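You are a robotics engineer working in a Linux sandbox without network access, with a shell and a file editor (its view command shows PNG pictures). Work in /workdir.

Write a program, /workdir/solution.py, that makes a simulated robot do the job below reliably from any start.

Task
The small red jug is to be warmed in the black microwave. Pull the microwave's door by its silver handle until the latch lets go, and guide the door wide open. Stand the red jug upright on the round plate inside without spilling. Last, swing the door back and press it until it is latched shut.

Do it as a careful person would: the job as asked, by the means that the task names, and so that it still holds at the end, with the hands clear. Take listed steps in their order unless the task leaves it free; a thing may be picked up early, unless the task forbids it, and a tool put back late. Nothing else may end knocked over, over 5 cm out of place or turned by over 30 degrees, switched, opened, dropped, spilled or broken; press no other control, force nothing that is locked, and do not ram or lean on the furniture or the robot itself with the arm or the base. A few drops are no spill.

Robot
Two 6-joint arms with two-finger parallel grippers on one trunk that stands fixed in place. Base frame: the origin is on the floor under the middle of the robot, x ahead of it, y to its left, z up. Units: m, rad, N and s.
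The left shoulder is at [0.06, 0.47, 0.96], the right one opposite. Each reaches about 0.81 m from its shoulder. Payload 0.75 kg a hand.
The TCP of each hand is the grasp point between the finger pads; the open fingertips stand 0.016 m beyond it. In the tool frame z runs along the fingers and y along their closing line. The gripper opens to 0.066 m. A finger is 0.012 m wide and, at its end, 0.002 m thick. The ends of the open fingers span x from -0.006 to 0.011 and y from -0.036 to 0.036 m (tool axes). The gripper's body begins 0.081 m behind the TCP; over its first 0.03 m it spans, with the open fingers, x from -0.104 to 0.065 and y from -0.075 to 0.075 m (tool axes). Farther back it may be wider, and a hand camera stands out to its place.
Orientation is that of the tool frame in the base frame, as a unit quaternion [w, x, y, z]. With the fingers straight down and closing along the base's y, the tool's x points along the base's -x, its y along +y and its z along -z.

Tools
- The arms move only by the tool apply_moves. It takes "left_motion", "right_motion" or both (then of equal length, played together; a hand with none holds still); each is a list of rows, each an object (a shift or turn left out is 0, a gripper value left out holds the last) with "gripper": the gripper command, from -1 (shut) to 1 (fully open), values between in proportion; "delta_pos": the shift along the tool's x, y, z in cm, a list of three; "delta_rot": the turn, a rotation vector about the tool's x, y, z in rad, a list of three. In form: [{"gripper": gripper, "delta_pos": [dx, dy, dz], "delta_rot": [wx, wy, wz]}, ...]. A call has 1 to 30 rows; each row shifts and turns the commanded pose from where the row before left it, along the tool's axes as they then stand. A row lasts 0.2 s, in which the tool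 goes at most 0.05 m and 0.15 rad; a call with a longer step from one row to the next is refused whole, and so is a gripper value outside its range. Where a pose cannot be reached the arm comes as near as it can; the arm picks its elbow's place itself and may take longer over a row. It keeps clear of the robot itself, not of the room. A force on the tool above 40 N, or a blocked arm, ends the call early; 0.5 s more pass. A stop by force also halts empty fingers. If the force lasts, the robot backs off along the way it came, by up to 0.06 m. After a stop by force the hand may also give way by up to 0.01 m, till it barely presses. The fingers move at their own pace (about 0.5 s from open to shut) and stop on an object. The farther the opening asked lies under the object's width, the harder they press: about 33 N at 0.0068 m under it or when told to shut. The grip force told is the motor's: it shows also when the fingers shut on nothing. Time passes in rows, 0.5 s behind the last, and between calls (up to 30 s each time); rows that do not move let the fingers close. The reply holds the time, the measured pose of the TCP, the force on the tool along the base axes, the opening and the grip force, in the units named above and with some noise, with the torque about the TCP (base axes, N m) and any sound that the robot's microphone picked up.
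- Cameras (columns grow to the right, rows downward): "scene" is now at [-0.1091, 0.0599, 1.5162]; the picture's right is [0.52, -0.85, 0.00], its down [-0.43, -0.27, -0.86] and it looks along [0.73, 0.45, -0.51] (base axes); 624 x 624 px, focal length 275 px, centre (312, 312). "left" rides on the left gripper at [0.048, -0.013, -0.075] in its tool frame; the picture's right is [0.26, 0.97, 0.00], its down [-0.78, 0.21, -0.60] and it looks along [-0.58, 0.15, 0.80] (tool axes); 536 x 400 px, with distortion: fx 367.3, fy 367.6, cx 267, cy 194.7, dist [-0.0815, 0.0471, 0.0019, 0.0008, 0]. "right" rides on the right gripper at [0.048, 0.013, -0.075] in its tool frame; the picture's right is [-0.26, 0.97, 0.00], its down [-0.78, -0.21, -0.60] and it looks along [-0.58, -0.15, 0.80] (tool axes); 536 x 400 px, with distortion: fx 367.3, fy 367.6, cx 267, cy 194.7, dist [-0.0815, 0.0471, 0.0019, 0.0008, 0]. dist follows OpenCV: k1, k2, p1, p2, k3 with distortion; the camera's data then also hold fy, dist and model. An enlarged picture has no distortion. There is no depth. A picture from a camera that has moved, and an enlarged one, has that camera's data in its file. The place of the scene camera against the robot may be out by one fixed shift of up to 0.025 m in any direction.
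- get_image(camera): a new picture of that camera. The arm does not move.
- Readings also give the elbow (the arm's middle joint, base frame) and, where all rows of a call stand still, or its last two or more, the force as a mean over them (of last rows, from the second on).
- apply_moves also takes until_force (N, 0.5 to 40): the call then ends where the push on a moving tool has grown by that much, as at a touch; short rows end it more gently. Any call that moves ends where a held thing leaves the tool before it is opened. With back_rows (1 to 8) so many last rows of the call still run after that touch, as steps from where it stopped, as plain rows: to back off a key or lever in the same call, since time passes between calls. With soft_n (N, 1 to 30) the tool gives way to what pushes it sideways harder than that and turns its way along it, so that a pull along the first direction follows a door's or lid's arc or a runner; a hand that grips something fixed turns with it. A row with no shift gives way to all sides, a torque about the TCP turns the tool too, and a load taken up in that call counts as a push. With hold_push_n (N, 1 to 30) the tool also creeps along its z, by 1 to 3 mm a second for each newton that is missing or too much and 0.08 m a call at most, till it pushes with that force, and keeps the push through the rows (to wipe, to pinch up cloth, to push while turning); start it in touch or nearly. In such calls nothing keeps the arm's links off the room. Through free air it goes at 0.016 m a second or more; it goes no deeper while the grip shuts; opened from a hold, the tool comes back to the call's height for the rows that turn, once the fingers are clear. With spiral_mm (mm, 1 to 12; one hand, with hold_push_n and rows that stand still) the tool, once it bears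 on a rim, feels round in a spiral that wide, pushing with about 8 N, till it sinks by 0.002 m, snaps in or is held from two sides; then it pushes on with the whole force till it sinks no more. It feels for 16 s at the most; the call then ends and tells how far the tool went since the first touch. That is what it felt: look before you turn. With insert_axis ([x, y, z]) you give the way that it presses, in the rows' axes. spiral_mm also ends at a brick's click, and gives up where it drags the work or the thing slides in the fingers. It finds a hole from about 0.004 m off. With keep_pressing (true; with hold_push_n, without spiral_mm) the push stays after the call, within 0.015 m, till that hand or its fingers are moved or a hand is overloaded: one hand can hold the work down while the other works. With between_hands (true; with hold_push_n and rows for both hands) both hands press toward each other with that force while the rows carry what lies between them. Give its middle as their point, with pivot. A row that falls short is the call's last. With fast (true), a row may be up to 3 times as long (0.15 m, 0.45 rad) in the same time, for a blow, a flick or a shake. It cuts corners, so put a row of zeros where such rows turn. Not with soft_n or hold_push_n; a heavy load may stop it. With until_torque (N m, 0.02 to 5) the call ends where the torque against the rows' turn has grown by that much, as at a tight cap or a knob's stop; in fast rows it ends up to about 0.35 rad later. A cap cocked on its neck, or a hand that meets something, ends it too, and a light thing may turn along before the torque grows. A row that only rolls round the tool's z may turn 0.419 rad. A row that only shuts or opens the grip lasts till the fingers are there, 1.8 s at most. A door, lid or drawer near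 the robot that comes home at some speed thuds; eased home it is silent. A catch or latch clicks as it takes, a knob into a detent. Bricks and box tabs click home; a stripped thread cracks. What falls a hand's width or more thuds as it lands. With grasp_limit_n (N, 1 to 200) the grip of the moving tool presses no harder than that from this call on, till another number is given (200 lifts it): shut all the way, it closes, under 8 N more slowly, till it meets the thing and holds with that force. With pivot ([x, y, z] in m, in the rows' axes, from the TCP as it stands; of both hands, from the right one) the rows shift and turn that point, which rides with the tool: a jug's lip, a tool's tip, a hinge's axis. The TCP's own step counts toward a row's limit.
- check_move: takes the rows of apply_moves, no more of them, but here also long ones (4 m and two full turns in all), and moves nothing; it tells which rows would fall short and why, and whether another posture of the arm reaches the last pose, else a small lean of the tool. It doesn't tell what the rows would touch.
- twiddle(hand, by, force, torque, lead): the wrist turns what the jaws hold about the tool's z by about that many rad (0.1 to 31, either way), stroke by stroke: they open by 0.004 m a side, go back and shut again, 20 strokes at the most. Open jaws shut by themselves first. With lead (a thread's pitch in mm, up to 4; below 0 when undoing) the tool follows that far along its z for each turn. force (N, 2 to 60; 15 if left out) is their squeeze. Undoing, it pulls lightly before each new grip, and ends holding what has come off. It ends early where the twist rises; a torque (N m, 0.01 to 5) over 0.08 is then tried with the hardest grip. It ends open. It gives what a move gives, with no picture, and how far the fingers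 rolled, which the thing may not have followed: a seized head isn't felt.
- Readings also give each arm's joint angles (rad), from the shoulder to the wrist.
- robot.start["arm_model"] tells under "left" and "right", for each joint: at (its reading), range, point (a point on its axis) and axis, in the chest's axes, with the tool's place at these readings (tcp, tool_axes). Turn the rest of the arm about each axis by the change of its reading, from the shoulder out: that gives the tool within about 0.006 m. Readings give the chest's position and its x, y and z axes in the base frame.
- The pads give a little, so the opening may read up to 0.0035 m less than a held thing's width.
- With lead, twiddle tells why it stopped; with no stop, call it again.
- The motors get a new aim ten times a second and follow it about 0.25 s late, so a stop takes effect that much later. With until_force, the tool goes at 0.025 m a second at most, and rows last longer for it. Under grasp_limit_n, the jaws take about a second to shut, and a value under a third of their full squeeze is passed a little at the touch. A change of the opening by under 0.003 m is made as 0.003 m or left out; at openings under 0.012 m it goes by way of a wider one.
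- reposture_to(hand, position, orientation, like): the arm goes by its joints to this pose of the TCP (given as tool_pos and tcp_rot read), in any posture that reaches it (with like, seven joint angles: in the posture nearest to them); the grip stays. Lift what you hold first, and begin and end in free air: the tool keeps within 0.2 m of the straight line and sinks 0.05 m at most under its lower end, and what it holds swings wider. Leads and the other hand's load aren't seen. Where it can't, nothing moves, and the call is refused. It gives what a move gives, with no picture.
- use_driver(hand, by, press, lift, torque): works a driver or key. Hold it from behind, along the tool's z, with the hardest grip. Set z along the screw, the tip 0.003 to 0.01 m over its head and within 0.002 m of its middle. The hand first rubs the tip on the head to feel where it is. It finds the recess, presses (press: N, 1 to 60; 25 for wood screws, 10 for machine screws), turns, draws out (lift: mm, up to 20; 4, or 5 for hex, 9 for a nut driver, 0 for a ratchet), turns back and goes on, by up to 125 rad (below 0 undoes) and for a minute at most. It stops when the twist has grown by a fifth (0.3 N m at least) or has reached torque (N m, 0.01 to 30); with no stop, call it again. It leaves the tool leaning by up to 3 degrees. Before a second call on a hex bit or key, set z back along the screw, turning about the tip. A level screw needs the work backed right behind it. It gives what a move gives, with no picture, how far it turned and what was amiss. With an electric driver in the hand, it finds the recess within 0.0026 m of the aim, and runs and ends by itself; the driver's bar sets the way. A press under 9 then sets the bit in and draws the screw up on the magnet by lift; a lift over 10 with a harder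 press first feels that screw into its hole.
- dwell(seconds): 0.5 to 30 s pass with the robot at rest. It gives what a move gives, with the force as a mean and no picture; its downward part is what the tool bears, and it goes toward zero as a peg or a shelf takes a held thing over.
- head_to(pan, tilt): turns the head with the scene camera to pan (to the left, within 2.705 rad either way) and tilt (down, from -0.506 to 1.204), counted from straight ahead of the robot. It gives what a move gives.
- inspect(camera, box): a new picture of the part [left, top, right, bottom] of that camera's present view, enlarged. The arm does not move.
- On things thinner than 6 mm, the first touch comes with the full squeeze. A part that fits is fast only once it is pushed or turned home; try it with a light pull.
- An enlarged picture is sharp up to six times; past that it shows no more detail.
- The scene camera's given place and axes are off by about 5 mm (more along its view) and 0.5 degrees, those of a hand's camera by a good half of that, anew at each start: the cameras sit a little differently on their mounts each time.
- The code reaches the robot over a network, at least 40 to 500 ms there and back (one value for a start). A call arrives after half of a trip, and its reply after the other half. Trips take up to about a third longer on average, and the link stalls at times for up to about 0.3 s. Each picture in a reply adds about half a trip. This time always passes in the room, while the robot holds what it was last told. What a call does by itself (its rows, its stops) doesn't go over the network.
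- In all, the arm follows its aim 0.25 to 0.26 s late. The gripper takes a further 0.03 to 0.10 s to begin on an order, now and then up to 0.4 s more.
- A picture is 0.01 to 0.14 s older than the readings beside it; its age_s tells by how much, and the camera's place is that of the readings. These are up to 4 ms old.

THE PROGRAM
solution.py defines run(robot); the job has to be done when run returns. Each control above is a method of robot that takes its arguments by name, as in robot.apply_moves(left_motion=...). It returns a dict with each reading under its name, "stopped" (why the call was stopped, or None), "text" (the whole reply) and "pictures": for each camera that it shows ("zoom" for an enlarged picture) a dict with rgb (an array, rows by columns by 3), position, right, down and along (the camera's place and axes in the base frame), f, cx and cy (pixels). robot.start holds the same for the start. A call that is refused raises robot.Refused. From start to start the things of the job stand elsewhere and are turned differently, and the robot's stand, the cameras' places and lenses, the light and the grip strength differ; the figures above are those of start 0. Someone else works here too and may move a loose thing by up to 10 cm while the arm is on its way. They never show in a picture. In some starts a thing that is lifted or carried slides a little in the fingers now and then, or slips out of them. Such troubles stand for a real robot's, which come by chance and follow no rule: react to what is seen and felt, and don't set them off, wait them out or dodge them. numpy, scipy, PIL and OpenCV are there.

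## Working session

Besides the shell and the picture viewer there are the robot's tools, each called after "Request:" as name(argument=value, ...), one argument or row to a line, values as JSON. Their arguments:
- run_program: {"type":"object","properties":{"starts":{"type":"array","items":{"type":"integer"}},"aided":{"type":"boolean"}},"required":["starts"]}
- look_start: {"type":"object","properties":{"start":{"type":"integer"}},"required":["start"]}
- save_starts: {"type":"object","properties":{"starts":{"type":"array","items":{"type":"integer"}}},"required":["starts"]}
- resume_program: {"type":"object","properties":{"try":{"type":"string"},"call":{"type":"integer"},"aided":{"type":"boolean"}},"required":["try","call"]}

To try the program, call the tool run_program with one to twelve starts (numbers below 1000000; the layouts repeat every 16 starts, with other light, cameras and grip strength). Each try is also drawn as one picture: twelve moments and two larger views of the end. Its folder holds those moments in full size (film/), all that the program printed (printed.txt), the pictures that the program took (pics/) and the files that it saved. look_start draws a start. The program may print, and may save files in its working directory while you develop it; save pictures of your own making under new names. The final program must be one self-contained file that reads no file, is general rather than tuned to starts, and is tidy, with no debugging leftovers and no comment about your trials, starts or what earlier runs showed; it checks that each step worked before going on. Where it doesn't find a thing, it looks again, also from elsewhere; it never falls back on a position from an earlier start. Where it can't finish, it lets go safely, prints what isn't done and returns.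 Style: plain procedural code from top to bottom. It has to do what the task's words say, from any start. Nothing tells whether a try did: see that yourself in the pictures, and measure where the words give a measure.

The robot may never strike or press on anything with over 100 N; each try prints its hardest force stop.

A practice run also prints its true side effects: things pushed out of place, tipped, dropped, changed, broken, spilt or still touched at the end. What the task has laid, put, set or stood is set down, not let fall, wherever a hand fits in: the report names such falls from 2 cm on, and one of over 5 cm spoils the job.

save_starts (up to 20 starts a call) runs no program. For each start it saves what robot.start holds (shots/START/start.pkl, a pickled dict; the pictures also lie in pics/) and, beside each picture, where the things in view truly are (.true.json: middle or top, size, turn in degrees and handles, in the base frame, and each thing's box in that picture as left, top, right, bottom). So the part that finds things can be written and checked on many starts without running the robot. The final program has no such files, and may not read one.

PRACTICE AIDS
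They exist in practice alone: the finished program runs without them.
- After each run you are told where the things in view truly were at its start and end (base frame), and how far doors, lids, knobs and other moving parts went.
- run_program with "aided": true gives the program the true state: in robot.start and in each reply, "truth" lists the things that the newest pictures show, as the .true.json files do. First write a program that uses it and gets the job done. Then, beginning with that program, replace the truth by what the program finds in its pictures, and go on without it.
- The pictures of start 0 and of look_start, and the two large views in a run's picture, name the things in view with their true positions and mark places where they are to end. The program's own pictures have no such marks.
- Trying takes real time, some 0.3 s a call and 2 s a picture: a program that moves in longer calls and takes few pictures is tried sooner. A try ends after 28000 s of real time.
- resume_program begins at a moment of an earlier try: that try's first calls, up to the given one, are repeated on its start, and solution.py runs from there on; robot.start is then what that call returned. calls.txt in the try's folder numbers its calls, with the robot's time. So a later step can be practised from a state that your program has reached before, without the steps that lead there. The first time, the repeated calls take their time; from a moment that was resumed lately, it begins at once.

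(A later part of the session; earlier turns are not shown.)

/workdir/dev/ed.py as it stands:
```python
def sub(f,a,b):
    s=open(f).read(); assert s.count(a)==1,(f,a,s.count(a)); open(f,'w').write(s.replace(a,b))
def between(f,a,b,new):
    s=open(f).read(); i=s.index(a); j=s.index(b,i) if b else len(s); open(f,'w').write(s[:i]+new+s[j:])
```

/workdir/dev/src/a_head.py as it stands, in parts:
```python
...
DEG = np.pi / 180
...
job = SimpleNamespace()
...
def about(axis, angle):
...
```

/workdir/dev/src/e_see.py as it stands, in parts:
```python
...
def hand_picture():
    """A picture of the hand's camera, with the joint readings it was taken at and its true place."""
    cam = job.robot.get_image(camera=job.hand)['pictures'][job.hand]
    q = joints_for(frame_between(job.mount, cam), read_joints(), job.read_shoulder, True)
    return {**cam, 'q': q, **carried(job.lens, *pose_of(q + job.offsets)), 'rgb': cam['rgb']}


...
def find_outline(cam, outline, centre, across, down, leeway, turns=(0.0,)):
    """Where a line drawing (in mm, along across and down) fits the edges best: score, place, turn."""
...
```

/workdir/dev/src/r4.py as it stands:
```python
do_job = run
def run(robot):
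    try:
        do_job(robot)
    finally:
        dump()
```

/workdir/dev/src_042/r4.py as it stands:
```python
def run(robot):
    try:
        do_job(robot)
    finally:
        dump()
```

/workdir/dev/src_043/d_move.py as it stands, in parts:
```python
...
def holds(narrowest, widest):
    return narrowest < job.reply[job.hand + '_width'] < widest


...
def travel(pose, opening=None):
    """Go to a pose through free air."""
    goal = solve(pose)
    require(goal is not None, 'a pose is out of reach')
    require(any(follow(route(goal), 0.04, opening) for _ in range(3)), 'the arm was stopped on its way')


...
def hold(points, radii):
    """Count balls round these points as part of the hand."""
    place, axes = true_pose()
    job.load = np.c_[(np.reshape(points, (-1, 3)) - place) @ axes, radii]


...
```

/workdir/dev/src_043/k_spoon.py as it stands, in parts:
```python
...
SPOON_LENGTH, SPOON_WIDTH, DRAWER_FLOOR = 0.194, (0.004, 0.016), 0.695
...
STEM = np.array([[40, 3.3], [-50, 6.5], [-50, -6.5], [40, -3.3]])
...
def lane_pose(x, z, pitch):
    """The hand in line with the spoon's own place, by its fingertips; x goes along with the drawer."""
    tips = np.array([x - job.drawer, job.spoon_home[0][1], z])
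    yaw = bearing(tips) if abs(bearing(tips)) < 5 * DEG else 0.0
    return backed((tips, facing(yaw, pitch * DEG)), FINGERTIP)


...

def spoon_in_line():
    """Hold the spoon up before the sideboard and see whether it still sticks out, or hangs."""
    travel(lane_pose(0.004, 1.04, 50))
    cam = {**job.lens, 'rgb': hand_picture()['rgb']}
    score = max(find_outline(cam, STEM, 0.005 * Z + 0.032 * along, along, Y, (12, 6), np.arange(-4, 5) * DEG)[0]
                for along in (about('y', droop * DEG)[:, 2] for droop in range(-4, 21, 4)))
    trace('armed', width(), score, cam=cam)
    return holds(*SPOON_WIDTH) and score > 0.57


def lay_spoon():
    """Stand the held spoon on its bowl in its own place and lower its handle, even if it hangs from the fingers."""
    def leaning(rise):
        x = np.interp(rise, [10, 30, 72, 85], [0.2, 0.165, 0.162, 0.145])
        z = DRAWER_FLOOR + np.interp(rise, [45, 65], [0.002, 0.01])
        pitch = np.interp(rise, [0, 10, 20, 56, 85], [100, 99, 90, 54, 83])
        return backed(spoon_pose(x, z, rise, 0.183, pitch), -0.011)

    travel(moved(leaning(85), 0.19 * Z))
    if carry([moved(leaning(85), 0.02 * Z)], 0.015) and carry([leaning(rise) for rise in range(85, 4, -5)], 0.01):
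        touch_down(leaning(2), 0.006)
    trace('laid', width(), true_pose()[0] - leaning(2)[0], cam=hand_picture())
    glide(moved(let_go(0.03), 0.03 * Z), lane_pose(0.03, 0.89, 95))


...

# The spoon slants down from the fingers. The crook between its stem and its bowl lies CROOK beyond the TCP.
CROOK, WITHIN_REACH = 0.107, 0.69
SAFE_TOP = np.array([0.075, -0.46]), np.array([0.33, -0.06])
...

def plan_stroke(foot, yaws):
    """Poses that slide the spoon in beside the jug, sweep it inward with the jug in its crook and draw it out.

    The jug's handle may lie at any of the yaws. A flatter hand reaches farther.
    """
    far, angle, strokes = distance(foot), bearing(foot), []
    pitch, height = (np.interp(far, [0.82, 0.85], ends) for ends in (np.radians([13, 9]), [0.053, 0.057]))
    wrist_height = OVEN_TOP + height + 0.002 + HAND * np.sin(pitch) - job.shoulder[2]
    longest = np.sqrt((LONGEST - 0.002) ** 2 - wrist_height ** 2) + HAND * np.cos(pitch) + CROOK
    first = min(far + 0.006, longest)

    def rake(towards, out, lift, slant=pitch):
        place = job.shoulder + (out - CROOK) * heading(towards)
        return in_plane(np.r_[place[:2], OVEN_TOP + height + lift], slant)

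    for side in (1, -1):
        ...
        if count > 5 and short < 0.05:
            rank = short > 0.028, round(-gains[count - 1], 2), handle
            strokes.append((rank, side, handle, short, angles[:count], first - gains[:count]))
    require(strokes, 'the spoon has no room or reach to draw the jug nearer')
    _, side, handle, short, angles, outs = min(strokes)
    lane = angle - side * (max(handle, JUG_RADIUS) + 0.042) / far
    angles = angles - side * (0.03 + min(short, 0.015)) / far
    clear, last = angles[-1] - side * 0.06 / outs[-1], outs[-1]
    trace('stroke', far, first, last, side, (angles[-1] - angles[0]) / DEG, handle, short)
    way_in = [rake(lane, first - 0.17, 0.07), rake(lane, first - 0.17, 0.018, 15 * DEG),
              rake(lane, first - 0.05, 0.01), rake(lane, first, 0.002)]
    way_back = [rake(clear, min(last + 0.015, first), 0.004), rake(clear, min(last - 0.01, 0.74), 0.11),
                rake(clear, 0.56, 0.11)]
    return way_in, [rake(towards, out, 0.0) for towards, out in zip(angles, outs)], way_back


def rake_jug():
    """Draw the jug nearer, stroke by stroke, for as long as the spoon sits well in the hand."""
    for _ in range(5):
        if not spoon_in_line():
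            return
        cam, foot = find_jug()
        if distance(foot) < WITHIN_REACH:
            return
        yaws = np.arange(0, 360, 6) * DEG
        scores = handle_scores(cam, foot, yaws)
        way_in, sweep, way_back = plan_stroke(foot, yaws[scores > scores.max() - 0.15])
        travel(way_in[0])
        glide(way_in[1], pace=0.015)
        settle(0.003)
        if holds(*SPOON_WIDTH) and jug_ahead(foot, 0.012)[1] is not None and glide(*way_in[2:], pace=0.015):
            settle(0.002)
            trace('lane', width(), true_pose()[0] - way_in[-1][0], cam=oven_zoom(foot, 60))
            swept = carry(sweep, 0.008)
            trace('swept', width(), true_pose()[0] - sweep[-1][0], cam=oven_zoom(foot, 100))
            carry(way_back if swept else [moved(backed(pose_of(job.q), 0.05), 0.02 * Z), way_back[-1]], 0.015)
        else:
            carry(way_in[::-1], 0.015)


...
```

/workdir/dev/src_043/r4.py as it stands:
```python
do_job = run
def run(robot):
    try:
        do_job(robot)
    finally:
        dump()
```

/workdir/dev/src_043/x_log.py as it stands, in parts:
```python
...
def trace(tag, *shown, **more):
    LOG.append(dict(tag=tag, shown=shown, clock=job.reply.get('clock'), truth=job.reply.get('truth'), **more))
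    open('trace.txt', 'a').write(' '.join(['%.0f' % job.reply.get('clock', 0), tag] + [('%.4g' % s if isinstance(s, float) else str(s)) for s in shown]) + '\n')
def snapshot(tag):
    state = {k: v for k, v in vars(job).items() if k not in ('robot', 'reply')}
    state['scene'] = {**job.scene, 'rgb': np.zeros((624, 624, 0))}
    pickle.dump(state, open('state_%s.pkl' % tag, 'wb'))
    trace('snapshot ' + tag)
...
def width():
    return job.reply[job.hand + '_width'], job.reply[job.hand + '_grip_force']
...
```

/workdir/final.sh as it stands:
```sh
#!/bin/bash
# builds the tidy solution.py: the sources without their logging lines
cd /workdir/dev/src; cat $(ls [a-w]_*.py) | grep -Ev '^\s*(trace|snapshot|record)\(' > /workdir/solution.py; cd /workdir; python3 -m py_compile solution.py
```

```bash
cd /workdir/dev/src; PYTHONPATH=.. python3 - <<'E'
from ed import *
f='k_spoon.py'
between(f,'def spoon_in_line():','def lay_spoon():','''def spoon_droop():
    """Hold the spoon up before the sideboard and see by what angle it droops; None if it hangs or is gone."""
    travel(lane_pose(0.004, 1.04, 50))
    cam, droops = {**job.lens, 'rgb': hand_picture()['rgb']}, np.arange(-4, 21, 2) * DEG
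    scores = np.array([find_outline(cam, STEM, 0.005 * Z + 0.032 * along, along, Y, (12, 6), np.arange(-4, 5) * DEG)[0]
                       for along in (about('y', droop)[:, 2] for droop in droops)])
    droop = np.average(droops, weights=np.maximum(scores - scores.max() + 0.05, 0.0)) - 2 * DEG
    trace('armed', width(), scores.max(), droop / DEG, cam=cam)
    return droop if holds(*SPOON_WIDTH) and scores.max() > 0.57 else None


''')
sub(f,'''# The spoon slants down from the fingers. The crook between its stem and its bowl lies CROOK beyond the TCP.
CROOK, WITHIN_REACH = 0.107, 0.69''','''# The spoon slants down from the fingers. How far beyond the TCP lie the crook between stem and bowl, and the tip.
CROOK, BOWL_TIP = 0.107, 0.167
WITHIN_REACH = 0.685''')
sub(f,'def plan_stroke(foot, yaws):','def plan_stroke(foot, yaws, droop):')
sub(f,"""    The jug's handle may lie at any of the yaws. A flatter hand reaches farther.
""","""    The jug's handle may lie at any of the yaws. A flatter hand reaches farther, and it keeps the bowl of a
    drooping spoon above the oven's top, so that it doesn't catch on the edge.
""")
sub(f,'''    pitch, height = (np.interp(far, [0.82, 0.85], ends) for ends in (np.radians([13, 9]), [0.053, 0.057]))
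''','''    pitch = np.clip(17 * DEG - droop, 9 * DEG, np.interp(far, [0.82, 0.85], [13, 9]) * DEG)
    height = max(0.066 - 0.001 * pitch / DEG, BOWL_TIP * np.sin(pitch + droop) + 0.005)
''')
sub(f,"trace('stroke', far,","trace('stroke', pitch / DEG, height, far,")
sub(f,"rake(lane, first - 0.17, 0.018, 15 * DEG)","rake(lane, first - 0.17, 0.022, 15 * DEG)")
sub(f,'''        if not spoon_in_line():
            return
''','''        droop = spoon_droop()
        if droop is None:
            return
''')
sub(f,"yaws[scores > scores.max() - 0.15])","yaws[scores > scores.max() - 0.15], droop)")
sub(f,'''            lay_spoon()
        snapshot('laid')''','''            lay_spoon()
        hold([], [])
        snapshot('laid')''')
E
cd /workdir; ./b.sh r4.py; cd dev; for a in "A .222 -.368 213" "A .116 -.077 200" "B .146 -.346 100"; do python3 t23.py $a | grep -E 'stroke|rake_jug|spoon_droop|FAILED|no line'; done
```

```text
   stroke 11.000000000000002 0.055 0.8225940675691747 0.8285940675691748 0.6807335357791435 1 22.959215893018087 0.06591843895780569 0.01649762774697816
rake_jug     n= 49 clear 0.030 (0.69) wrist  0.37.. 0.99 roll 0.41 span 0.501 end [-0.063 -0.366  1.275]
rake_jug     n=  6 clear 0.011 (0.83) wrist  0.32.. 0.37 roll 0.00 span 0.501 end [-0.063 -0.366  1.227]
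rake_jug     n= 20 clear -0.009 (0.40) wrist  0.31.. 0.52 roll 0.00 span 0.598 end [ 0.094 -0.431  1.207]
rake_jug     n= 67 clear -0.050 (0.24) wrist  0.15.. 0.52 roll 0.00 span 0.598 end [-0.    -0.106  1.205]
rake_jug     n= 30 clear -0.001 (0.00) wrist  0.15.. 0.53 roll 0.01 span 0.538 end [-0.119 -0.156  1.315]
spoon_droop  n= 35 clear 0.037 (0.29) wrist  0.49.. 0.88 roll 0.41 span 0.470 end [-0.246 -0.25   1.052]
   FAILED jug the jug couldn't be picked up
   FAILED jug the jug couldn't be picked up
   stroke 11.000000000000002 0.055 0.7239979281738312 0.7299979281738312 0.6585693567452598 1 10.405553753307801 -0.03161365569359317 0.0
rake_jug     n= 42 clear 0.025 (0.74) wrist  0.36.. 0.88 roll 0.00 span 0.437 end [-0.13  -0.353  1.275]
rake_jug     n=  6 clear 0.011 (0.83) wrist  0.31.. 0.36 roll 0.00 span 0.437 end [-0.13  -0.353  1.227]
rake_jug     n= 20 clear -0.037 (0.40) wrist  0.18.. 0.31 roll 0.00 span 0.513 end [ 0.036 -0.391  1.207]
rake_jug     n= 30 clear -0.050 (0.17) wrist  0.13.. 0.21 roll 0.00 span 0.513 end [-0.02  -0.247  1.205]
rake_jug     n= 27 clear -0.053 (0.22) wrist  0.13.. 0.51 roll 0.01 span 0.523 end [-0.12  -0.289  1.315]
spoon_droop  n= 29 clear 0.032 (0.28) wrist  0.49.. 0.85 roll 0.00 span 0.470 end [-0.246 -0.25   1.052]
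```

```bash
cd /workdir; ./b.sh r4.py; awk 'length>120' dev/src/k_spoon.py | grep -v trace
```

```text
(no output)
```

Request:
run_program(
  starts=[137,153,169,156,128,130,133,134,135,143],
  aided=true,
)

```text
start 137: the program ran to its end; ended at 382 s after 219 calls; force stops 0; side effects: none; picture: runs/046_start137/film.png
truly, at the start (base frame, m): microwave door middle [0.646, 0.436, 1.011], turned to 0.0 degrees (shut 0.0, open 100.0); starter culture jug middle [0.84, 0.246, 1.183], turned -146.0 degrees; microwave time dial middle [0.621, 0.192, 1.017], turned to -0.0 degrees (shut 0.0, open 330.0); microwave stop button middle [0.63, 0.214, 0.909], slid to -0.0 (shut 0.0, open 0.002); microwave start button middle [0.63, 0.17, 0.909], slid to -0.0 (shut 0.0, open 0.002)
truly, at the end (base frame, m): microwave door middle [0.646, 0.436, 1.011], turned to -0.0 degrees (shut 0.0, open 100.0); starter culture jug middle [0.801, 0.448, 0.945], turned 71.0 degrees; microwave time dial middle [0.621, 0.192, 1.017], turned to -0.0 degrees (shut 0.0, open 330.0)
truly, parts that move: microwave door turns from 0 (shut) to 100 (open) degrees: 0 at the start, 0 to 92.7 on the way, -0 at the end; microwave time dial turns from 0 (shut) to 330 (open) degrees: -0 at the start, -0 to -0 on the way, -0 at the end; microwave stop button slides from 0 (shut) to 2 (open) mm: -0 at the start, -0 to -0 on the way, -0 at the end; microwave start button slides from 0 (shut) to 2 (open) mm: -0 at the start, -0 to -0 on the way, -0 at the end; microwave turntable turns from 0 (shut) to 90 (open) degrees: 0 at the start, 0 to 0 on the way, -0 at the end; rice cooker heat dial turns from 210 (shut) to 0 (open) degrees: 210 at the start, 210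 to 210 on the way, 210 at the end; second sideboard drawer slides from 0 (shut) to 320 (open) mm: 0 at the start, 0 to 0 on the way, 0 at the end; first sideboard drawer slides from 0 (shut) to 320 (open) mm: 0 at the start, 0 to 239.7 on the way, -0 at the end

start 153: the program ran to its end; ended at 411 s after 246 calls; force stops 1, the hardest at 40 N; side effects: none; picture: runs/046_start153/film.png
truly, at the start (base frame, m): microwave door middle [0.646, 0.436, 1.011], turned to 0.0 degrees (shut 0.0, open 100.0); starter culture jug middle [0.84, 0.246, 1.183], turned -146.0 degrees; microwave plate top [0.826, 0.428, 0.912], turned -90.0 degrees
truly, at the end (base frame, m): microwave door middle [0.646, 0.436, 1.011], turned to -0.0 degrees (shut 0.0, open 100.0); starter culture jug middle [0.795, 0.416, 0.945], turned -83.0 degrees; microwave time dial middle [0.621, 0.192, 1.017], turned to -0.0 degrees (shut 0.0, open 330.0)
truly, parts that move: microwave door turns from 0 (shut) to 100 (open) degrees: 0 at the start, 0 to 91.7 on the way, -0 at the end; microwave time dial turns from 0 (shut) to 330 (open) degrees: -0 at the start, -0 to -0 on the way, -0 at the end; microwave stop button slides from 0 (shut) to 2 (open) mm: -0 at the start, -0 to -0 on the way, -0 at the end; microwave start button slides from 0 (shut) to 2 (open) mm: -0 at the start, -0 to -0 on the way, -0 at the end; rice cooker heat dial turns from 210 (shut) to 0 (open) degrees: 210 at the start, 210 to 210 on the way, 210 at the end; microwave turntable turns from 0 (shut) to 90 (open) degrees: 0 at the start, 0 to 0 on the way, -0 at the end; second sideboard drawer slides from 0 (shut) to 320 (open) mm: 0 at the start, 0 to 0 on the way, 0 at the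 end; first sideboard drawer slides from 0 (shut) to 320 (open) mm: 0 at the start, 0 to 238.1 on the way, -0 at the end

start 169: the program ran to its end; ended at 418 s after 221 calls; force stops 1, the hardest at 40 N; side effects: none; picture: runs/046_start169/film.png
truly, at the start (base frame, m): microwave door middle [0.646, 0.436, 1.011], turned to 0.0 degrees (shut 0.0, open 100.0); starter culture jug middle [0.84, 0.246, 1.183], turned -146.0 degrees; microwave time dial middle [0.621, 0.192, 1.017], turned to -0.0 degrees (shut 0.0, open 330.0); microwave stop button middle [0.63, 0.214, 0.909], slid to -0.0 (shut 0.0, open 0.002)
truly, at the end (base frame, m): microwave door middle [0.646, 0.436, 1.011], turned to -0.0 degrees (shut 0.0, open 100.0); starter culture jug middle [0.799, 0.451, 0.945], turned 89.0 degrees; microwave time dial middle [0.621, 0.192, 1.017], turned to -0.0 degrees (shut 0.0, open 330.0)
truly, parts that move: microwave door turns from 0 (shut) to 100 (open) degrees: 0 at the start, 0 to 92.1 on the way, -0 at the end; microwave time dial turns from 0 (shut) to 330 (open) degrees: -0 at the start, -0 to -0 on the way, -0 at the end; microwave stop button slides from 0 (shut) to 2 (open) mm: -0 at the start, -0 to -0 on the way, -0 at the end; microwave start button slides from 0 (shut) to 2 (open) mm: -0 at the start, -0 to -0 on the way, -0 at the end; microwave turntable turns from 0 (shut) to 90 (open) degrees: 0 at the start, -0.3 to 0 on the way, -0.2 at the end; rice cooker heat dial turns from 210 (shut) to 0 (open) degrees: 210 at the start, 210 to 210 on the way, 210 at the end; second sideboard drawer slides from 0 (shut) to 320 (open) mm: 0 at the start, 0 to 0 on the way, 0 at the end; first sideboard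 drawer slides from 0 (shut) to 320 (open) mm: 0 at the start, 0 to 241 on the way, -0 at the end

start 156: the program ran to its end; ended at 410 s after 218 calls; force stops 0; side effects: none; picture: runs/046_start156/film.png
truly, at the start (base frame, m): microwave door middle [0.646, 0.436, 1.011], turned to 0.0 degrees (shut 0.0, open 100.0); starter culture jug middle [0.861, 0.221, 1.183], turned -124.0 degrees; microwave time dial middle [0.621, 0.192, 1.017], turned to -0.0 degrees (shut 0.0, open 330.0)
truly, at the end (base frame, m): microwave door middle [0.646, 0.436, 1.011], turned to 0.0 degrees (shut 0.0, open 100.0)
truly, parts that move: microwave door turns from 0 (shut) to 100 (open) degrees: 0 at the start, 0 to 91.4 on the way, 0 at the end; microwave time dial turns from 0 (shut) to 330 (open) degrees: -0 at the start, -0 to -0 on the way, -0 at the end; microwave start button slides from 0 (shut) to 2 (open) mm: -0 at the start, -0 to -0 on the way, -0 at the end; microwave stop button slides from 0 (shut) to 2 (open) mm: -0 at the start, -0 to -0 on the way, -0 at the end; rice cooker heat dial turns from 210 (shut) to 0 (open) degrees: 210 at the start, 210 to 210 on the way, 210 at the end; microwave turntable turns from 0 (shut) to 90 (open) degrees: 0 at the start, 0 to 0 on the way, -0 at the end; second sideboard drawer slides from 0 (shut) to 320 (open) mm: 0 at the start, 0 to 0 on the way, 0 at the end; first sideboard drawer slides from 0 (shut) to 320 (open) mm: 0 at the start, 0 to 237.7 on the way, -0 at the end

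start 128: the program ran to its end; ended at 358 s after 217 calls; force stops 0; side effects: none; picture: runs/046_start128/film.png
truly, at the start (base frame, m): microwave door middle [0.646, 0.436, 1.011], turned to 0.0 degrees (shut 0.0, open 100.0); starter culture jug middle [0.81, 0.18, 1.183], turned 38.0 degrees; microwave plate top [0.826, 0.428, 0.912], turned -90.0 degrees; microwave time dial middle [0.621, 0.192, 1.017], turned to -0.0 degrees (shut 0.0, open 330.0); microwave stop button middle [0.63, 0.214, 0.909], slid to -0.0 (shut 0.0, open 0.002); microwave start button middle [0.63, 0.17, 0.909], slid to -0.0 (shut 0.0, open 0.002)
truly, at the end (base frame, m): microwave door middle [0.646, 0.436, 1.011], turned to -0.0 degrees (shut 0.0, open 100.0); starter culture jug middle [0.79, 0.413, 0.945], turned -82.0 degrees; microwave time dial middle [0.621, 0.192, 1.017], turned to -0.0 degrees (shut 0.0, open 330.0)
truly, parts that move: microwave door turns from 0 (shut) to 100 (open) degrees: 0 at the start, 0 to 92 on the way, -0 at the end; microwave time dial turns from 0 (shut) to 330 (open) degrees: -0 at the start, -0 to -0 on the way, -0 at the end; microwave stop button slides from 0 (shut) to 2 (open) mm: -0 at the start, -0 to -0 on the way, -0 at the end; microwave start button slides from 0 (shut) to 2 (open) mm: -0 at the start, -0 to -0 on the way, -0 at the end; rice cooker heat dial turns from 210 (shut) to 0 (open) degrees: 210 at the start, 210 to 210 on the way, 210 at the end; microwave turntable turns from 0 (shut) to 90 (open) degrees: 0 at the start, -0.1 to 0 on the way, -0.1 at the end; first sideboard drawer slides from 0 (shut) to 320 (open) mm: 0 at the start, 0 to 242.6 on the way, -0 at the end; second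 sideboard drawer slides from 0 (shut) to 320 (open) mm: 0 at the start, 0 to 0 on the way, 0 at the end

start 130: the program ran to its end; ended at 354 s after 215 calls; force stops 0; side effects: best spoon was pushed out of place; picture: runs/046_start130/film.png
truly, at the start (base frame, m): microwave door middle [0.646, 0.436, 1.011], turned to 0.0 degrees (shut 0.0, open 100.0); starter culture jug middle [0.798, 0.177, 1.183], turned 144.0 degrees; microwave time dial middle [0.621, 0.192, 1.017], turned to -0.0 degrees (shut 0.0, open 330.0)
truly, at the end (base frame, m): microwave door middle [0.646, 0.436, 1.011], turned to -0.0 degrees (shut 0.0, open 100.0); starter culture jug middle [0.794, 0.411, 0.945], turned -84.0 degrees; microwave time dial middle [0.621, 0.192, 1.017], turned to -0.0 degrees (shut 0.0, open 330.0)
truly, parts that move: microwave door turns from 0 (shut) to 100 (open) degrees: 0 at the start, 0 to 91.2 on the way, -0 at the end; microwave time dial turns from 0 (shut) to 330 (open) degrees: -0 at the start, -0 to -0 on the way, -0 at the end; microwave stop button slides from 0 (shut) to 2 (open) mm: -0 at the start, -0 to -0 on the way, -0 at the end; microwave start button slides from 0 (shut) to 2 (open) mm: -0 at the start, -0 to -0 on the way, -0 at the end; microwave turntable turns from 0 (shut) to 90 (open) degrees: 0 at the start, 0 to 0 on the way, -0 at the end; rice cooker heat dial turns from 210 (shut) to 0 (open) degrees: 210 at the start, 210 to 210 on the way, 210 at the end; second sideboard drawer slides from 0 (shut) to 320 (open) mm: 0 at the start, 0 to 0 on the way, 0 at the end; first sideboard drawer slides from 0 (shut) to 320 (open) mm: 0 at the start, 0 to 240.1 on the way, -0 at the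 end
Not done: putting a spoon back (it isn't seen in its place in the drawer).

start 133: the program ran to its end; ended at 375 s after 199 calls; force stops 0; side effects: none; picture: runs/046_start133/film.png
truly, at the start (base frame, m): microwave door middle [0.646, 0.436, 1.011], turned to 0.0 degrees (shut 0.0, open 100.0); starter culture jug middle [0.833, 0.187, 1.183], turned 143.0 degrees; microwave time dial middle [0.621, 0.192, 1.017], turned to -0.0 degrees (shut 0.0, open 330.0)
truly, at the end (base frame, m): microwave door middle [0.646, 0.436, 1.011], turned to -0.0 degrees (shut 0.0, open 100.0); starter culture jug middle [0.798, 0.415, 0.945], turned -83.0 degrees; microwave time dial middle [0.621, 0.192, 1.017], turned to -0.0 degrees (shut 0.0, open 330.0)
truly, parts that move: microwave door turns from 0 (shut) to 100 (open) degrees: 0 at the start, 0 to 91.5 on the way, -0 at the end; microwave time dial turns from 0 (shut) to 330 (open) degrees: -0 at the start, -0 to -0 on the way, -0 at the end; microwave start button slides from 0 (shut) to 2 (open) mm: -0 at the start, -0 to -0 on the way, -0 at the end; microwave stop button slides from 0 (shut) to 2 (open) mm: -0 at the start, -0 to -0 on the way, -0 at the end; rice cooker heat dial turns from 210 (shut) to 0 (open) degrees: 210 at the start, 210 to 210 on the way, 210 at the end; microwave turntable turns from 0 (shut) to 90 (open) degrees: 0 at the start, 0 to 0 on the way, 0 at the end; second sideboard drawer slides from 0 (shut) to 320 (open) mm: 0 at the start, 0 to 0 on the way, 0 at the end; first sideboard drawer slides from 0 (shut) to 320 (open) mm: 0 at the start, 0 to 239.1 on the way, -0 at the end

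start 134: the program ran to its end; ended at 340 s after 198 calls; force stops 1, the hardest at 40 N; side effects: none; picture: runs/046_start134/film.png
truly, at the start (base frame, m): microwave door middle [0.646, 0.436, 1.011], turned to 0.0 degrees (shut 0.0, open 100.0); starter culture jug middle [0.779, 0.248, 1.183], turned -148.0 degrees; microwave plate top [0.826, 0.428, 0.912], turned -90.0 degrees; microwave time dial middle [0.621, 0.192, 1.017], turned to -0.0 degrees (shut 0.0, open 330.0)
truly, at the end (base frame, m): microwave door middle [0.646, 0.436, 1.011], turned to -0.0 degrees (shut 0.0, open 100.0); starter culture jug middle [0.792, 0.409, 0.945], turned -75.0 degrees; microwave time dial middle [0.621, 0.192, 1.017], turned to -0.0 degrees (shut 0.0, open 330.0)
truly, parts that move: microwave door turns from 0 (shut) to 100 (open) degrees: 0 at the start, 0 to 91.7 on the way, -0 at the end; microwave time dial turns from 0 (shut) to 330 (open) degrees: -0 at the start, -0 to -0 on the way, -0 at the end; microwave start button slides from 0 (shut) to 2 (open) mm: -0 at the start, -0 to -0 on the way, -0 at the end; microwave stop button slides from 0 (shut) to 2 (open) mm: -0 at the start, -0 to -0 on the way, -0 at the end; rice cooker heat dial turns from 210 (shut) to 0 (open) degrees: 210 at the start, 210 to 210 on the way, 210 at the end; microwave turntable turns from 0 (shut) to 90 (open) degrees: 0 at the start, -0.1 to 0 on the way, -0.1 at the end; second sideboard drawer slides from 0 (shut) to 320 (open) mm: 0 at the start, 0 to 0 on the way, 0 at the end; first sideboard drawer slides from 0 (shut) to 320 (open) mm: 0 at the start, 0 to 240 on the way, -0 at the end

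start 135: the program ran to its end; ended at 392 s after 231 calls; force stops 2, the hardest at 43 N; side effects: none; picture: runs/046_start135/film.png
truly, at the start (base frame, m): microwave door middle [0.646, 0.536, 1.011], turned to 0.0 degrees (shut 0.0, open 100.0); starter culture jug middle [0.771, 0.392, 1.183], turned 109.0 degrees; microwave time dial middle [0.621, 0.292, 1.017], turned to -0.0 degrees (shut 0.0, open 330.0); microwave stop button middle [0.63, 0.314, 0.909], slid to -0.0 (shut 0.0, open 0.002); microwave start button middle [0.63, 0.27, 0.909], slid to -0.0 (shut 0.0, open 0.002)
truly, at the end (base frame, m): microwave door middle [0.646, 0.536, 1.011], turned to -0.0 degrees (shut 0.0, open 100.0); microwave time dial middle [0.621, 0.292, 1.017], turned to -0.0 degrees (shut 0.0, open 330.0)
truly, parts that move: microwave door turns from 0 (shut) to 100 (open) degrees: 0 at the start, 0 to 91.4 on the way, -0 at the end; microwave time dial turns from 0 (shut) to 330 (open) degrees: -0 at the start, -0 to -0 on the way, -0 at the end; microwave stop button slides from 0 (shut) to 2 (open) mm: -0 at the start, -0 to -0 on the way, -0 at the end; microwave start button slides from 0 (shut) to 2 (open) mm: -0 at the start, -0 to -0 on the way, -0 at the end; microwave turntable turns from 0 (shut) to 90 (open) degrees: 0 at the start, 0 to 0 on the way, 0 at the end; rice cooker heat dial turns from 210 (shut) to 0 (open) degrees: 210 at the start, 210 to 210 on the way, 210 at the end; second sideboard drawer slides from 0 (shut) to 320 (open) mm: 0 at the start, 0 to 0 on the way, 0 at the end; first sideboard drawer slides from 0 (shut) to 320 (open) mm: 0 at the start, 0 to 238.5 on the way, -0 at the end

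start 143: the program ran to its end; ended at 224 s after 93 calls; force stops 0; side effects: none; picture: runs/046_start143/film.png
truly, at the start (base frame, m): microwave door middle [0.482, -0.431, 1.011], turned to 0.0 degrees (shut 0.0, open 100.0); starter culture jug middle [0.425, -0.621, 1.183], turned 41.0 degrees; microwave time dial middle [0.291, -0.586, 1.017], turned to -0.0 degrees (shut 0.0, open 330.0); microwave stop button middle [0.313, -0.577, 0.909], slid to -0.0 (shut 0.0, open 0.002); microwave start button middle [0.282, -0.608, 0.909], slid to -0.0 (shut 0.0, open 0.002); microwave turntable middle [0.604, -0.565, 0.908], turned to 0.0 degrees (shut 0.0, open 90.0)
truly, at the end (base frame, m): microwave door middle [0.436, -0.207, 1.011], turned to 75.3 degrees (shut 0.0, open 100.0); starter culture jug middle [0.616, -0.495, 0.945], turned 81.0 degrees; microwave plate top [0.604, -0.565, 0.912], turned -136.0 degrees; microwave time dial middle [0.291, -0.586, 1.017], turned to -0.0 degrees (shut 0.0, open 330.0); microwave stop button middle [0.313, -0.577, 0.909], slid to -0.0 (shut 0.0, open 0.002); microwave start button middle [0.282, -0.608, 0.909], slid to -0.0 (shut 0.0, open 0.002)
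truly, parts that move: microwave door turns from 0 (shut) to 100 (open) degrees: 0 at the start, 0 to 89.1 on the way, 75.3 at the end; microwave time dial turns from 0 (shut) to 330 (open) degrees: -0 at the start, -0 to -0 on the way, -0 at the end; microwave stop button slides from 0 (shut) to 2 (open) mm: -0 at the start, -0 to -0 on the way, -0 at the end; microwave start button slides from 0 (shut) to 2 (open) mm: -0 at the start, -0 to -0 on the way, -0 at the end; microwave turntable turns from 0 (shut) to 90 (open) degrees: 0 at the start, -0.6 to 0 on the way, -0.5 at the end; rice cooker heat dial turns from 210 (shut) to 0 (open) degrees: 210 at the start, 210 to 210 on the way, 210 at the end; first sideboard drawer slides from 0 (shut) to 320 (open) mm: 0 at the start, 0 to 0 on the way, 0 at the end
Not done: latching the door (the door didn't latch).
```

```bash
cd /workdir; cut -c1-230 runs/046_start143/trace.txt | tail -60; cat dev/src/g_door.py
```

```text
1 afresh None (0.0659, 0.0) [ 0.      0.0012 -0.0006  0.0021  0.0015 -0.0013]
6 afresh None (0.0659, 0.0) [-0.0004  0.0012 -0.0006 -0.      0.0015 -0.0004]
14 afresh None (0.0659, 0.1) [ 0.0005 -0.0007 -0.0012 -0.0007  0.0018  0.003 ]
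14 oven [-0.2418 -0.494   0.96  ] [0.7811 0.     0.     0.     0.     0.    ] [-0.6506 -0.322   1.5033]
19 view [-0.16, -0.18, 1.08] [] inf
22 view [-0.16, -0.35, 1.04] ['clock', 'time', 'keys'] 1.748
25 view [-0.14, -0.44, 1.1] ['clock', 'time', 'keys'] 0.3671
29 view [-0.14, -0.35, 0.93] ['clock', 'time'] 0.1494
32 view [-0.2, -0.34, 1.13] ['clock', 'time', 'keys'] 0.1111
45 view [-0.24, -0.16, 1.04] [] inf
56 view [-0.23, -0.33, 0.93] ['clock', 'time', 'keys'] 0.06866
66 tips 2
66 calibrated 7.27 [-1.3099 -0.0197 -0.0292  0.1309  0.8669 -4.2257] [-0.2555 -0.5032  0.9587] [-0.0036  0.0005  0.0024  0.0013  0.0011 -0.001 ] [ 0.1  0.1 -0.9  0.1  0.1 -0.1 -0.4  0.2 -0.4 -0.4  0.4 -0.3  0.4 -0.5 -0.4 -0.6  0.9
66 swing [83.     45.     20.     90.      2.2918]
78 settle 0 2.577 [[0.0, 0.0, 0.0, 0.0, 0.0, 0.0], [0.0, 0.0, 0.0, 0.0, 0.0, 0.0]]
83 settle 2 1.069 [[0.24, -0.65, -0.25, 0.0, 0.16, -0.25], [0.13, -0.55, -0.27, 0.25, 0.06, 0.02]]
84 handle 0 (0.0119, 33.1) [-0.0009  0.0001  0.0013]
89 pulled 10.13 (0.0119, 33.2)  [5.7, -2.6, 0.2]
96 swung 82.63 (0.0115, 33.0)  [-6.8, -22.2, 0.2] [ 0.0014  0.     -0.    ]
101 snapshot open
101 jug [ 0.1072 -0.3775  1.15  ] True
111 ahead [-0.0028 -0.0035  0.    ]
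111 yaw 1.7286984 84
111 plan [ 0.1081 -0.3809  1.15  ] 84 0.3837 [ 0.9334 -0.0163 -0.3584] None
114 settle 0 2.705 [[0.24, -0.65, -0.25, 0.0, 0.16, -0.25], [0.13, -0.55, -0.27, 0.25, 0.06, 0.02]]
114 like 0.8601
117 settle 0 1.013 [[0.24, -0.65, -0.25, 0.0, 0.16, -0.25], [0.13, -0.55, -0.27, 0.25, 0.06, 0.02]]
117 like 0.7685
121 settle 0 1.206 [[0.24, -0.65, -0.25, 0.0, 0.16, -0.25], [0.13, -0.55, -0.27, 0.25, 0.06, 0.02]]
121 at jug [-0.0006 -0.0001 -0.001 ]
123 carry [ 0.1734 -0.1491  0.912 ] [-0.075 -0.195  0.986]
141 settle 0 2.146 [[0.24, -0.65, -0.25, 0.0, 0.16, -0.25], [0.13, -0.55, -0.27, 0.25, 0.06, 0.02]]
141 mouth (0.0464, 32.7) [-0.0016  0.0003 -0.0006]
150 inside (0.0464, 33.1) [ 0.0003 -0.0013 -0.0021]
153 down 9 [ 1.8818 -0.135   9.4946] [4.2, 0.9, 5.2]
155 down 6 [ 2.633  -2.0928  5.792 ] [1.7, -1.4, 4.8]
156 down 3 [ 2.571  -2.1816  1.8947] [4.5, -0.1, 5.2]
157 down 2.602e-15 [ 2.6981 -2.3192 -0.805 ] [4.9, -0.4, 5.5]
158 down -3 [ 2.2043 -2.2318 -2.9061] [3.1, -0.4, 6.4]
160 down -6 [ 2.7933 -1.9456 -3.0159] [2.3, -0.4, 7.8]
162 released [ 0.0028 -0.0021 -0.0033]
166 ahead [0.0036 0.     0.    ]
170 snapshot placed
182 settle 1 3.153 [[-0.08, 0.04, -0.25, 0.0, 0.78, -0.94], [0.13, -0.55, -0.96, -0.44, 0.06, 0.02]]
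187 settle 2 1.099 [[-0.08, 0.47, -0.94, -0.58, 0.77, -0.41], [-0.23, 0.14, -1.43, -0.44, 0.52, 0.02]]
189 handle 82.63 (0.0, 24.5) [0.0037 0.0002 0.0005]
198 settle 1 1.828 [[-0.04, 0.47, -1.23, -0.5, 0.77, -0.69], [-0.23, 0.57, -1.43, -0.44, 0.22, 0.02]]
201 settle 1 1.212 [[-0.04, 0.47, -1.35, -0.43, 0.77, -0.25], [0.0, 0.53, -1.43, -0.44, 0.56, 0.02]]
203 handle 82.63 (0.0, 22.7) [ 0.0004 -0.0006  0.0021]
209 settle 0 1.825 [[-0.04, 0.47, -1.35, -0.43, 0.77, -0.25], [0.0, 0.53, -1.43, -0.44, 0.56, 0.02]]
212 settle 0 0.592 [[-0.04, 0.47, -1.35, -0.43, 0.77, -0.25], [0.0, 0.53, -1.43, -0.44, 0.56, 0.02]]
213 handle 82.63 (0.0, 25.0) [ 0.     -0.0002 -0.0001]
218 FAILED latching the door the door didn't latch


# ---------------------------------------------------------------- the door

HANDLE, HANDLE_WIDTH = np.array([-0.038, -0.347, 1.04]), (0.007, 0.02)


def handle_pose(angle, swing=None):
    """The hand on the handle, with the door open by that angle.

    A swing is the door's widest angle, the hand's pitch, its first and last slant to the door (it rolls
    round the bar in between) and how much lower than usual it grips.
    """
    wide, pitch, first, last, lower = swing or job.swing
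    return about('z', -angle) @ HANDLE - lower * Z, facing(first + (last - first) * angle / wide - angle, pitch)


def door_arc(start, end):
    return [handle_pose(angle) for angle in np.linspace(start, end, int(abs(end - start) / (3 * DEG)) + 2)]


def swing_is_free(swing):
    q = solve(backed(handle_pose(0, swing), 0.05))
    for angle in np.linspace(0, swing[0], 13):
        path = None if q is None else joint_path(q, [handle_pose(angle, swing)])
        if path is None or abs(path[-1][4]) < 0.3 or clearance(path[-1], 0.012, DOOR[:1], angle) < 0.003:
            return False
        q = path[-1]
    return joint_path(q, [backed(handle_pose(swing[0], swing), 0.05)]) is not None


def plan_swing():
    slants = sorted(((first, last) for first in range(-30, 41, 10) for last in range(first, 101, 10)),
                    key=lambda pair: abs(pair[0] - 20) + abs(pair[1] - 40))
    for wide in (92, 89, 86, 83, 80):
        for pitch, lower in ((45, 0.0), (45, 0.04), (60, 0.0), (30, 0.0)):
            for first, last in slants:
                swing = *np.radians([wide, pitch, first, last]), lower
                if swing_is_free(swing):
                    return swing
    require(False, "the arm can't follow the door")


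def take_handle():
    pose = handle_pose(job.door)
    travel(backed(pose, 0.05), 0.045)
    caught = settle(0.003) and reach(pose, pace=0.012) and shut_on(*HANDLE_WIDTH)
    trace('handle', job.door / DEG, width(), true_pose()[0] - pose[0])
    return caught


def leave_handle():
    if holds(*HANDLE_WIDTH):
        job.door = max(door_angle(), 0.0)
    glide(backed(let_go(0.035), 0.055), pace=0.012)


def door_angle():
    place = true_pose()[0]
    return wrap(np.arctan2(HANDLE[1], HANDLE[0]) - np.arctan2(place[1], place[0]))


def open_door():
    """Pull the handle till the latch lets go, more briskly where it is stiff, and guide the door open."""
    job.swing = plan_swing()
    trace('swing', np.degrees(job.swing))
    require(plate_is_reachable(job.swing[0]), 'the open door would stand between the arm and the plate')
    for pace in (0.005, 0.01, 0.015, 0.015):
        if take_handle():
            if job.door < 3 * DEG:
                glide(*door_arc(job.door, 10 * DEG), pace=pace)
                trace('pulled', door_angle() / DEG, width(), job.heard, job.reply[job.hand + '_ft_force'])
            if holds(*HANDLE_WIDTH) and door_angle() > 3 * DEG:
                glide(*door_arc(max(door_angle(), 10 * DEG), job.swing[0]), pace=0.018)
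            trace('swung', door_angle() / DEG, width(), job.heard, job.reply[job.hand + '_ft_force'], true_pose()[0] - handle_pose(door_angle())[0])
        leave_handle()
        if job.door > job.swing[0] - 5 * DEG:
            return
    require(False, "the door didn't open")


def shut_door():
    """Swing the door back and press it till its latch clicks, with a run-up where it is stiff."""
    for pace, depths in ((0.004, np.arange(0, 0.03, 0.004)), (0.01, [0.02]), (0.015, [0.03])):
        job.heard = ''
        if take_handle():
            glide(*door_arc(job.door, 7 * DEG), pace=0.018)
            for depth in depths:
                arc = door_arc(7 * DEG, 0) if depth == depths[0] else []
                free = glide(*arc, moved(handle_pose(0), depth * X), pace=pace)
                trace('press', depth, door_angle() / DEG, width(), job.heard, job.reply[job.hand + '_ft_force'])
                if 'click' in job.heard or not free:
                    break
        leave_handle()
        if 'click' in job.heard and job.door < 2 * DEG:
            return
    require(False, "the door didn't latch")
```

```bash
cd /workdir; grep -A200 'snapshot armed' runs/046_start130/trace.txt | grep -vE ' (settle|leg|like) ' | cut -c1-200; for s in 137 153 169 156 128 130 133 134 135; do echo $s; grep -E ' (armed|stroke|cut|jug) ' runs/046_start$s/trace.txt | cut -c1-150; done
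```

```text
147 snapshot armed
148 armed (0.0104, 29.9) 0.72818995 6.474
148 jug [ 0.1834 -0.4559  1.15  ] True
148 stroke 10.53 0.05547 0.8121 0.8181 0.6581 1 21.91 -0.01584 0
155 ahead [-0.0336  0.0012  0.    ]
161 lane (0.0104, 29.6) [-0.0005 -0.0002 -0.0001]
173 cut stopped in row 22 (left hand): the held thing left the tool; the commanded pose is now the measured one ['stopped in row 22 (left hand): the held thing left the tool; the commanded pose is now
174 afresh None (0.0, 21.9) [ 0.0006  0.0032  0.0038 -0.0013 -0.0014  0.0009]
174 swept (0.0, 21.9) [ 0.0349 -0.0604 -0.0041]
182 armed (0.0, 21.6) 0.10880642 -5.41
182 snapshot raked
182 snapshot laid
182 jug [ 0.138  -0.2313  1.15  ] True
185 ahead [-0.0052 -0.002   0.    ]
185 yaw 0.0009496499 12
187 ahead [-0.006  -0.0026  0.    ]
187 yaw 1.375581 183
187 plan [ 0.1378 -0.2333  1.15  ] 183 0.7117 None (array([ 0.9149, -0.3097, -0.2588]), array([ 0.072 , -0.2256,  1.197 ]), array([ 0.7884,  0.5581, -0.2588]))
198 at jug [0.0003 0.0004 0.0015]
209 down 0 [ 0.7107 -1.1529  3.0326] [31.7, -11.6, 10.7]
210 down -3 [-0.5515 -1.0546  2.7477] [30.3, -12.9, 11.6]
210 turned (0.0468, 29.5) [-0.0006 -0.0011  0.0027]
215 snapshot turned
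215 jug None False
218 jug [ 0.078  -0.2235  1.15  ] True
221 ahead [-0.0036 -0.0046  0.    ]
221 yaw 1.9582884 237
221 plan [ 0.0777 -0.2281  1.15  ] 237 0.6514 [ 0.7357 -0.5748 -0.3584] None
236 at jug [ 0.0001 -0.0018 -0.0013]
238 carry [ 0.169  -0.1935  0.912 ] [-0.075 -0.195  0.986]
252 mouth (0.0464, 27.5) [ 0.0005  0.     -0.0032]
260 inside (0.0464, 27.4) [-0.0009  0.0005 -0.0036]
262 down 9 [0.5291 1.3257 7.4905] [3.9, -1.3, 4.9]
263 down 6 [0.4452 1.7339 5.278 ] [4.0, -1.7, 4.5]
264 down 3 [0.2706 2.0358 0.5702] [-0.5, 0.8, 4.6]
264 down 2.602e-15 [ 0.402   2.2077 -3.1317] [-9.9, -0.5, 3.6]
265 down -3 [ 1.0198  2.8323 -3.1461] [3.5, -1.6, 4.3]
266 down -6 [ 1.2405  3.2544 -3.1567] [3.7, -0.2, 5.2]
268 released [ 0.0014  0.0028 -0.0019]
272 ahead [-0.0024 -0.0042  0.    ]
275 snapshot placed
278 spoon 0.18214077 [-0.2366 -0.2989  0.695 ] 15
279 spoon 0.24206966 [-0.229  -0.2555  0.695 ] -13.5
281 spoon 0.16697538 [-0.2296 -0.2539  0.695 ] -13.5
281 snapshot lost
294 spoon 0.18323618 [-0.2373 -0.2991  0.695 ] 15
296 spoon 0.1564742 [-0.2321 -0.2983  0.695 ] 16.5
298 spoon 0.1605374 [-0.2385 -0.2984  0.695 ] 15
298 pull 0.39552018 [-0.7084  0.0652]
315 pushed 0 [-0.006  -0.0044 -0.0058] [-10.5, -0.9, 8.9] 
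316 pushed -0.005 [-0.0021 -0.0044 -0.0061] [-26.1, 2.1, 11.8] 
316 pushed -0.01 [ 0.0018 -0.0044 -0.0063] [-31.1, 2.2, 15.6] heard: click
334 handle 91.42 (0.0115, 29.6) [-0.0009 -0.0015 -0.0002]
347 press 0 0.8691 (0.0115, 29.7)  [-22.3, 13.4, -6.2]
348 press 0.004 0.3192 (0.0115, 30.2) heard: click [-23.4, 13.2, -6.6]
137
61 jug [ 0.2221 -0.3679  1.15  ] True
138 armed (0.0122, 33.1) 0.8219898 7.923
138 jug [ 0.2221 -0.3679  1.15  ] True
138 stroke 9.077 0.05692 0.8258 0.8318 0.6775 1 22.96 0.05148 0.01198
176 armed (0.0122, 33.2) 0.8026281 7.816
176 jug [ 0.1125 -0.0728  1.15  ] True
176 stroke 9.184 0.05682 0.6914 0.6974 0.6574 -1 -5.974 0.0487 0
202 armed (0.0122, 32.6) 0.80742747 8.379
202 jug [ 0.0955 -0.1459  1.15  ] True
229 jug [ 0.0955 -0.1459  1.15  ] True
245 at jug [0.0006 0.0005 0.0013]
262 jug [ 0.0697 -0.1412  1.15  ] True
279 at jug [-0.      0.0016  0.0005]
153
64 jug [ 0.2251 -0.3673  1.15  ] True
147 armed (0.0126, 32.9) 0.60684055 17.52
147 jug [ 0.2251 -0.3673  1.15  ] True
147 stroke 9 0.07956 0.8274 0.8248 0.6901 1 22.62 0.05143 0.02569
186 armed (0.0123, 32.9) 0.733509 17.4
186 jug [ 0.1297 -0.0705  1.15  ] True
186 stroke 9 0.07926 0.7076 0.7136 0.6593 -1 -7.999 0.04866 0
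197 armed (0.0123, 33.4) 0.6047397 17.13
197 jug [ 0.1297 -0.0705  1.15  ] True
197 stroke 9 0.07855 0.7076 0.7136 0.6593 -1 -7.999 0.04866 0
208 armed (0.012, 33.0) 0.68469626 17.32
208 jug [ 0.1297 -0.0705  1.15  ] True
208 stroke 9 0.07905 0.7076 0.7136 0.6593 -1 -7.999 0.04866 0
218 armed (0.0118, 33.0) 0.6779626 17.4
218 jug [ 0.1297 -0.0705  1.15  ] True
218 stroke 9 0.07925 0.7076 0.7136 0.6593 -1 -7.999 0.04866 0
253 jug [ 0.1297 -0.0705  1.15  ] True
276 at jug [0.0003 0.0009 0.0006]
291 jug None False
293 jug [ 0.0705 -0.0818  1.15  ] True
308 at jug [-0.0005 -0.0004  0.0007]
372 cut stopped in row 1 (left hand): the force on the tool passed its limit at 40 N (the readings are from after the stop); the commanded pose is now
169
67 jug [ 0.2224 -0.3681  1.15  ] True
150 armed (0.0122, 31.3) 0.7927581 10.32
150 jug [ 0.2224 -0.3681  1.15  ] True
150 stroke 9 0.06024 0.8255 0.8315 0.6792 1 22.94 0.0515 0.01339
193 armed (0.0122, 31.0) 0.79010546 10.28
193 jug [ 0.1138 -0.0742  1.15  ] True
193 stroke 9 0.06013 0.692 0.698 0.658 -1 -5.969 0.04879 0
224 armed (0.0122, 30.6) 0.7731055 15.8
224 jug [ 0.0937 -0.1438  1.15  ] True
254 jug [ 0.0937 -0.1438  1.15  ] True
272 at jug [ 0.0008 -0.0005  0.0004]
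290 jug [ 0.0714 -0.1372  1.15  ] True
306 at jug [ 0.0001 -0.0003  0.0006]
376 cut stopped in row 1 (left hand): the force on the tool passed its limit at 40 N (the readings are from after the stop); the commanded pose is now
156
63 jug [ 0.2385 -0.3878  1.15  ] True
143 armed (0.0122, 32.9) 0.7800948 3.606
143 jug [ 0.2385 -0.3878  1.15  ] True
143 stroke 9 0.057 0.8536 0.8397 0.8224 -1 -5.425 -0.06211 0.01983
178 armed (0.0122, 32.7) 0.7802788 3.987
178 jug [ 0.2013 -0.439   1.15  ] True
178 stroke 11.1 0.0549 0.8342 0.8358 0.6655 1 27.15 0.05492 0.02278
220 armed (0.0114, 32.6) 0.73938626 -3.478
220 jug [ 0.0968 -0.0844  1.15  ] True
249 jug [ 0.0968 -0.0844  1.15  ] True
266 at jug [ 0.0003 -0.0003  0.0012]
288 jug None False
291 jug [ 0.0766 -0.0943  1.15  ] True
306 at jug [0.     0.0016 0.001 ]
377 cut None ["left hand out of reach, approached as far as the arm can: row 4 (row 4: the arm can't take that pose from this posture; short by 0.007 
128
64 jug [ 0.1691 -0.4529  1.15  ] True
146 armed (0.0119, 33.5) 0.84924734 9.908
146 jug [ 0.1691 -0.4529  1.15  ] True
146 stroke 9 0.05912 0.7953 0.8013 0.6584 1 19.79 -0.05616 0
181 armed (0.0119, 33.1) 0.8028779 11.45
181 jug [ 0.0966 -0.184   1.15  ] True
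207 jug [ 0.0966 -0.184   1.15  ] True
233 at jug [-0.0001  0.0003 -0.002 ]
250 jug [ 0.0724 -0.1833  1.15  ] True
261 at jug [-0.0008 -0.0008  0.0013]
130
64 jug [ 0.1834 -0.4559  1.15  ] True
148 armed (0.0104, 29.9) 0.72818995 6.474
148 jug [ 0.1834 -0.4559  1.15  ] True
148 stroke 10.53 0.05547 0.8121 0.8181 0.6581 1 21.91 -0.01584 0
173 cut stopped in row 22 (left hand): the held thing left the tool; the commanded pose is now the measured one ['stopped in row 22 (left hand): the h
182 armed (0.0, 21.6) 0.10880642 -5.41
182 jug [ 0.138  -0.2313  1.15  ] True
198 at jug [0.0003 0.0004 0.0015]
215 jug None False
218 jug [ 0.078  -0.2235  1.15  ] True
236 at jug [ 0.0001 -0.0018 -0.0013]
133
65 jug [ 0.2144 -0.4463  1.15  ] True
148 armed (0.0119, 31.5) 0.78366023 3.322
148 jug [ 0.2144 -0.4463  1.15  ] True
148 stroke 10.29 0.05571 0.8403 0.8359 0.6593 1 25.52 -0.01779 0.01039
187 armed (0.0119, 30.8) 0.77592194 -0.6103
187 jug [ 0.0885 -0.1002  1.15  ] True
216 jug [ 0.0896 -0.0997  1.15  ] True
235 at jug [ 0.0004  0.0005 -0.0018]
254 jug [ 0.0687 -0.1048  1.15  ] False
257 jug [ 0.0699 -0.1032  1.15  ] True
269 at jug [0.0004 0.0004 0.0004]
134
62 jug [ 0.1643 -0.3648  1.15  ] True
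140 armed (0.0119, 32.5) 0.78379107 6.318
140 jug [ 0.1643 -0.3648  1.15  ] True
140 stroke 10.68 0.05532 0.7681 0.7741 0.6598 1 16.12 0.05187 0
173 armed (0.0119, 32.9) 0.77407706 2.813
173 jug [ 0.0951 -0.1541  1.15  ] True
195 cut stopped in row 1 (left hand): the force on the tool passed its limit at 40 N (the readings are from after the stop); the commanded pose is now
201 jug [ 0.0951 -0.1541  1.15  ] True
215 at jug [ 0.0001  0.0006 -0.    ]
230 jug None False
233 jug [ 0.07   -0.1582  1.15  ] True
244 at jug [0.0013 0.0009 0.0003]
135
62 jug [ 0.1433 -0.3481  1.15  ] True
119 cut stopped in row 11 (left hand): the held thing left the tool; the commanded pose is now the measured one ['stopped in row 11 (left hand): the h
136 cut stopped in row 1 (left hand): the force on the tool passed its limit at 40 N (the readings are from after the stop); the commanded pose is now
212 armed (0.0124, 24.3) 0.8190525 7.545
212 jug [ 0.1431 -0.3476  1.15  ] True
212 stroke 9.455 0.05654 0.7205 0.7265 0.6579 1 10.02 -0.05622 0
240 armed (0.0122, 24.2) 0.80647683 16.85
240 jug [ 0.0901 -0.2308  1.15  ] True
267 jug [ 0.0901 -0.2308  1.15  ] True
288 at jug [ 0.0003  0.001  -0.0012]
351 cut stopped in row 1 (left hand): the force on the tool passed its limit at 43 N (the readings are from after the stop); the commanded pose is now
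```

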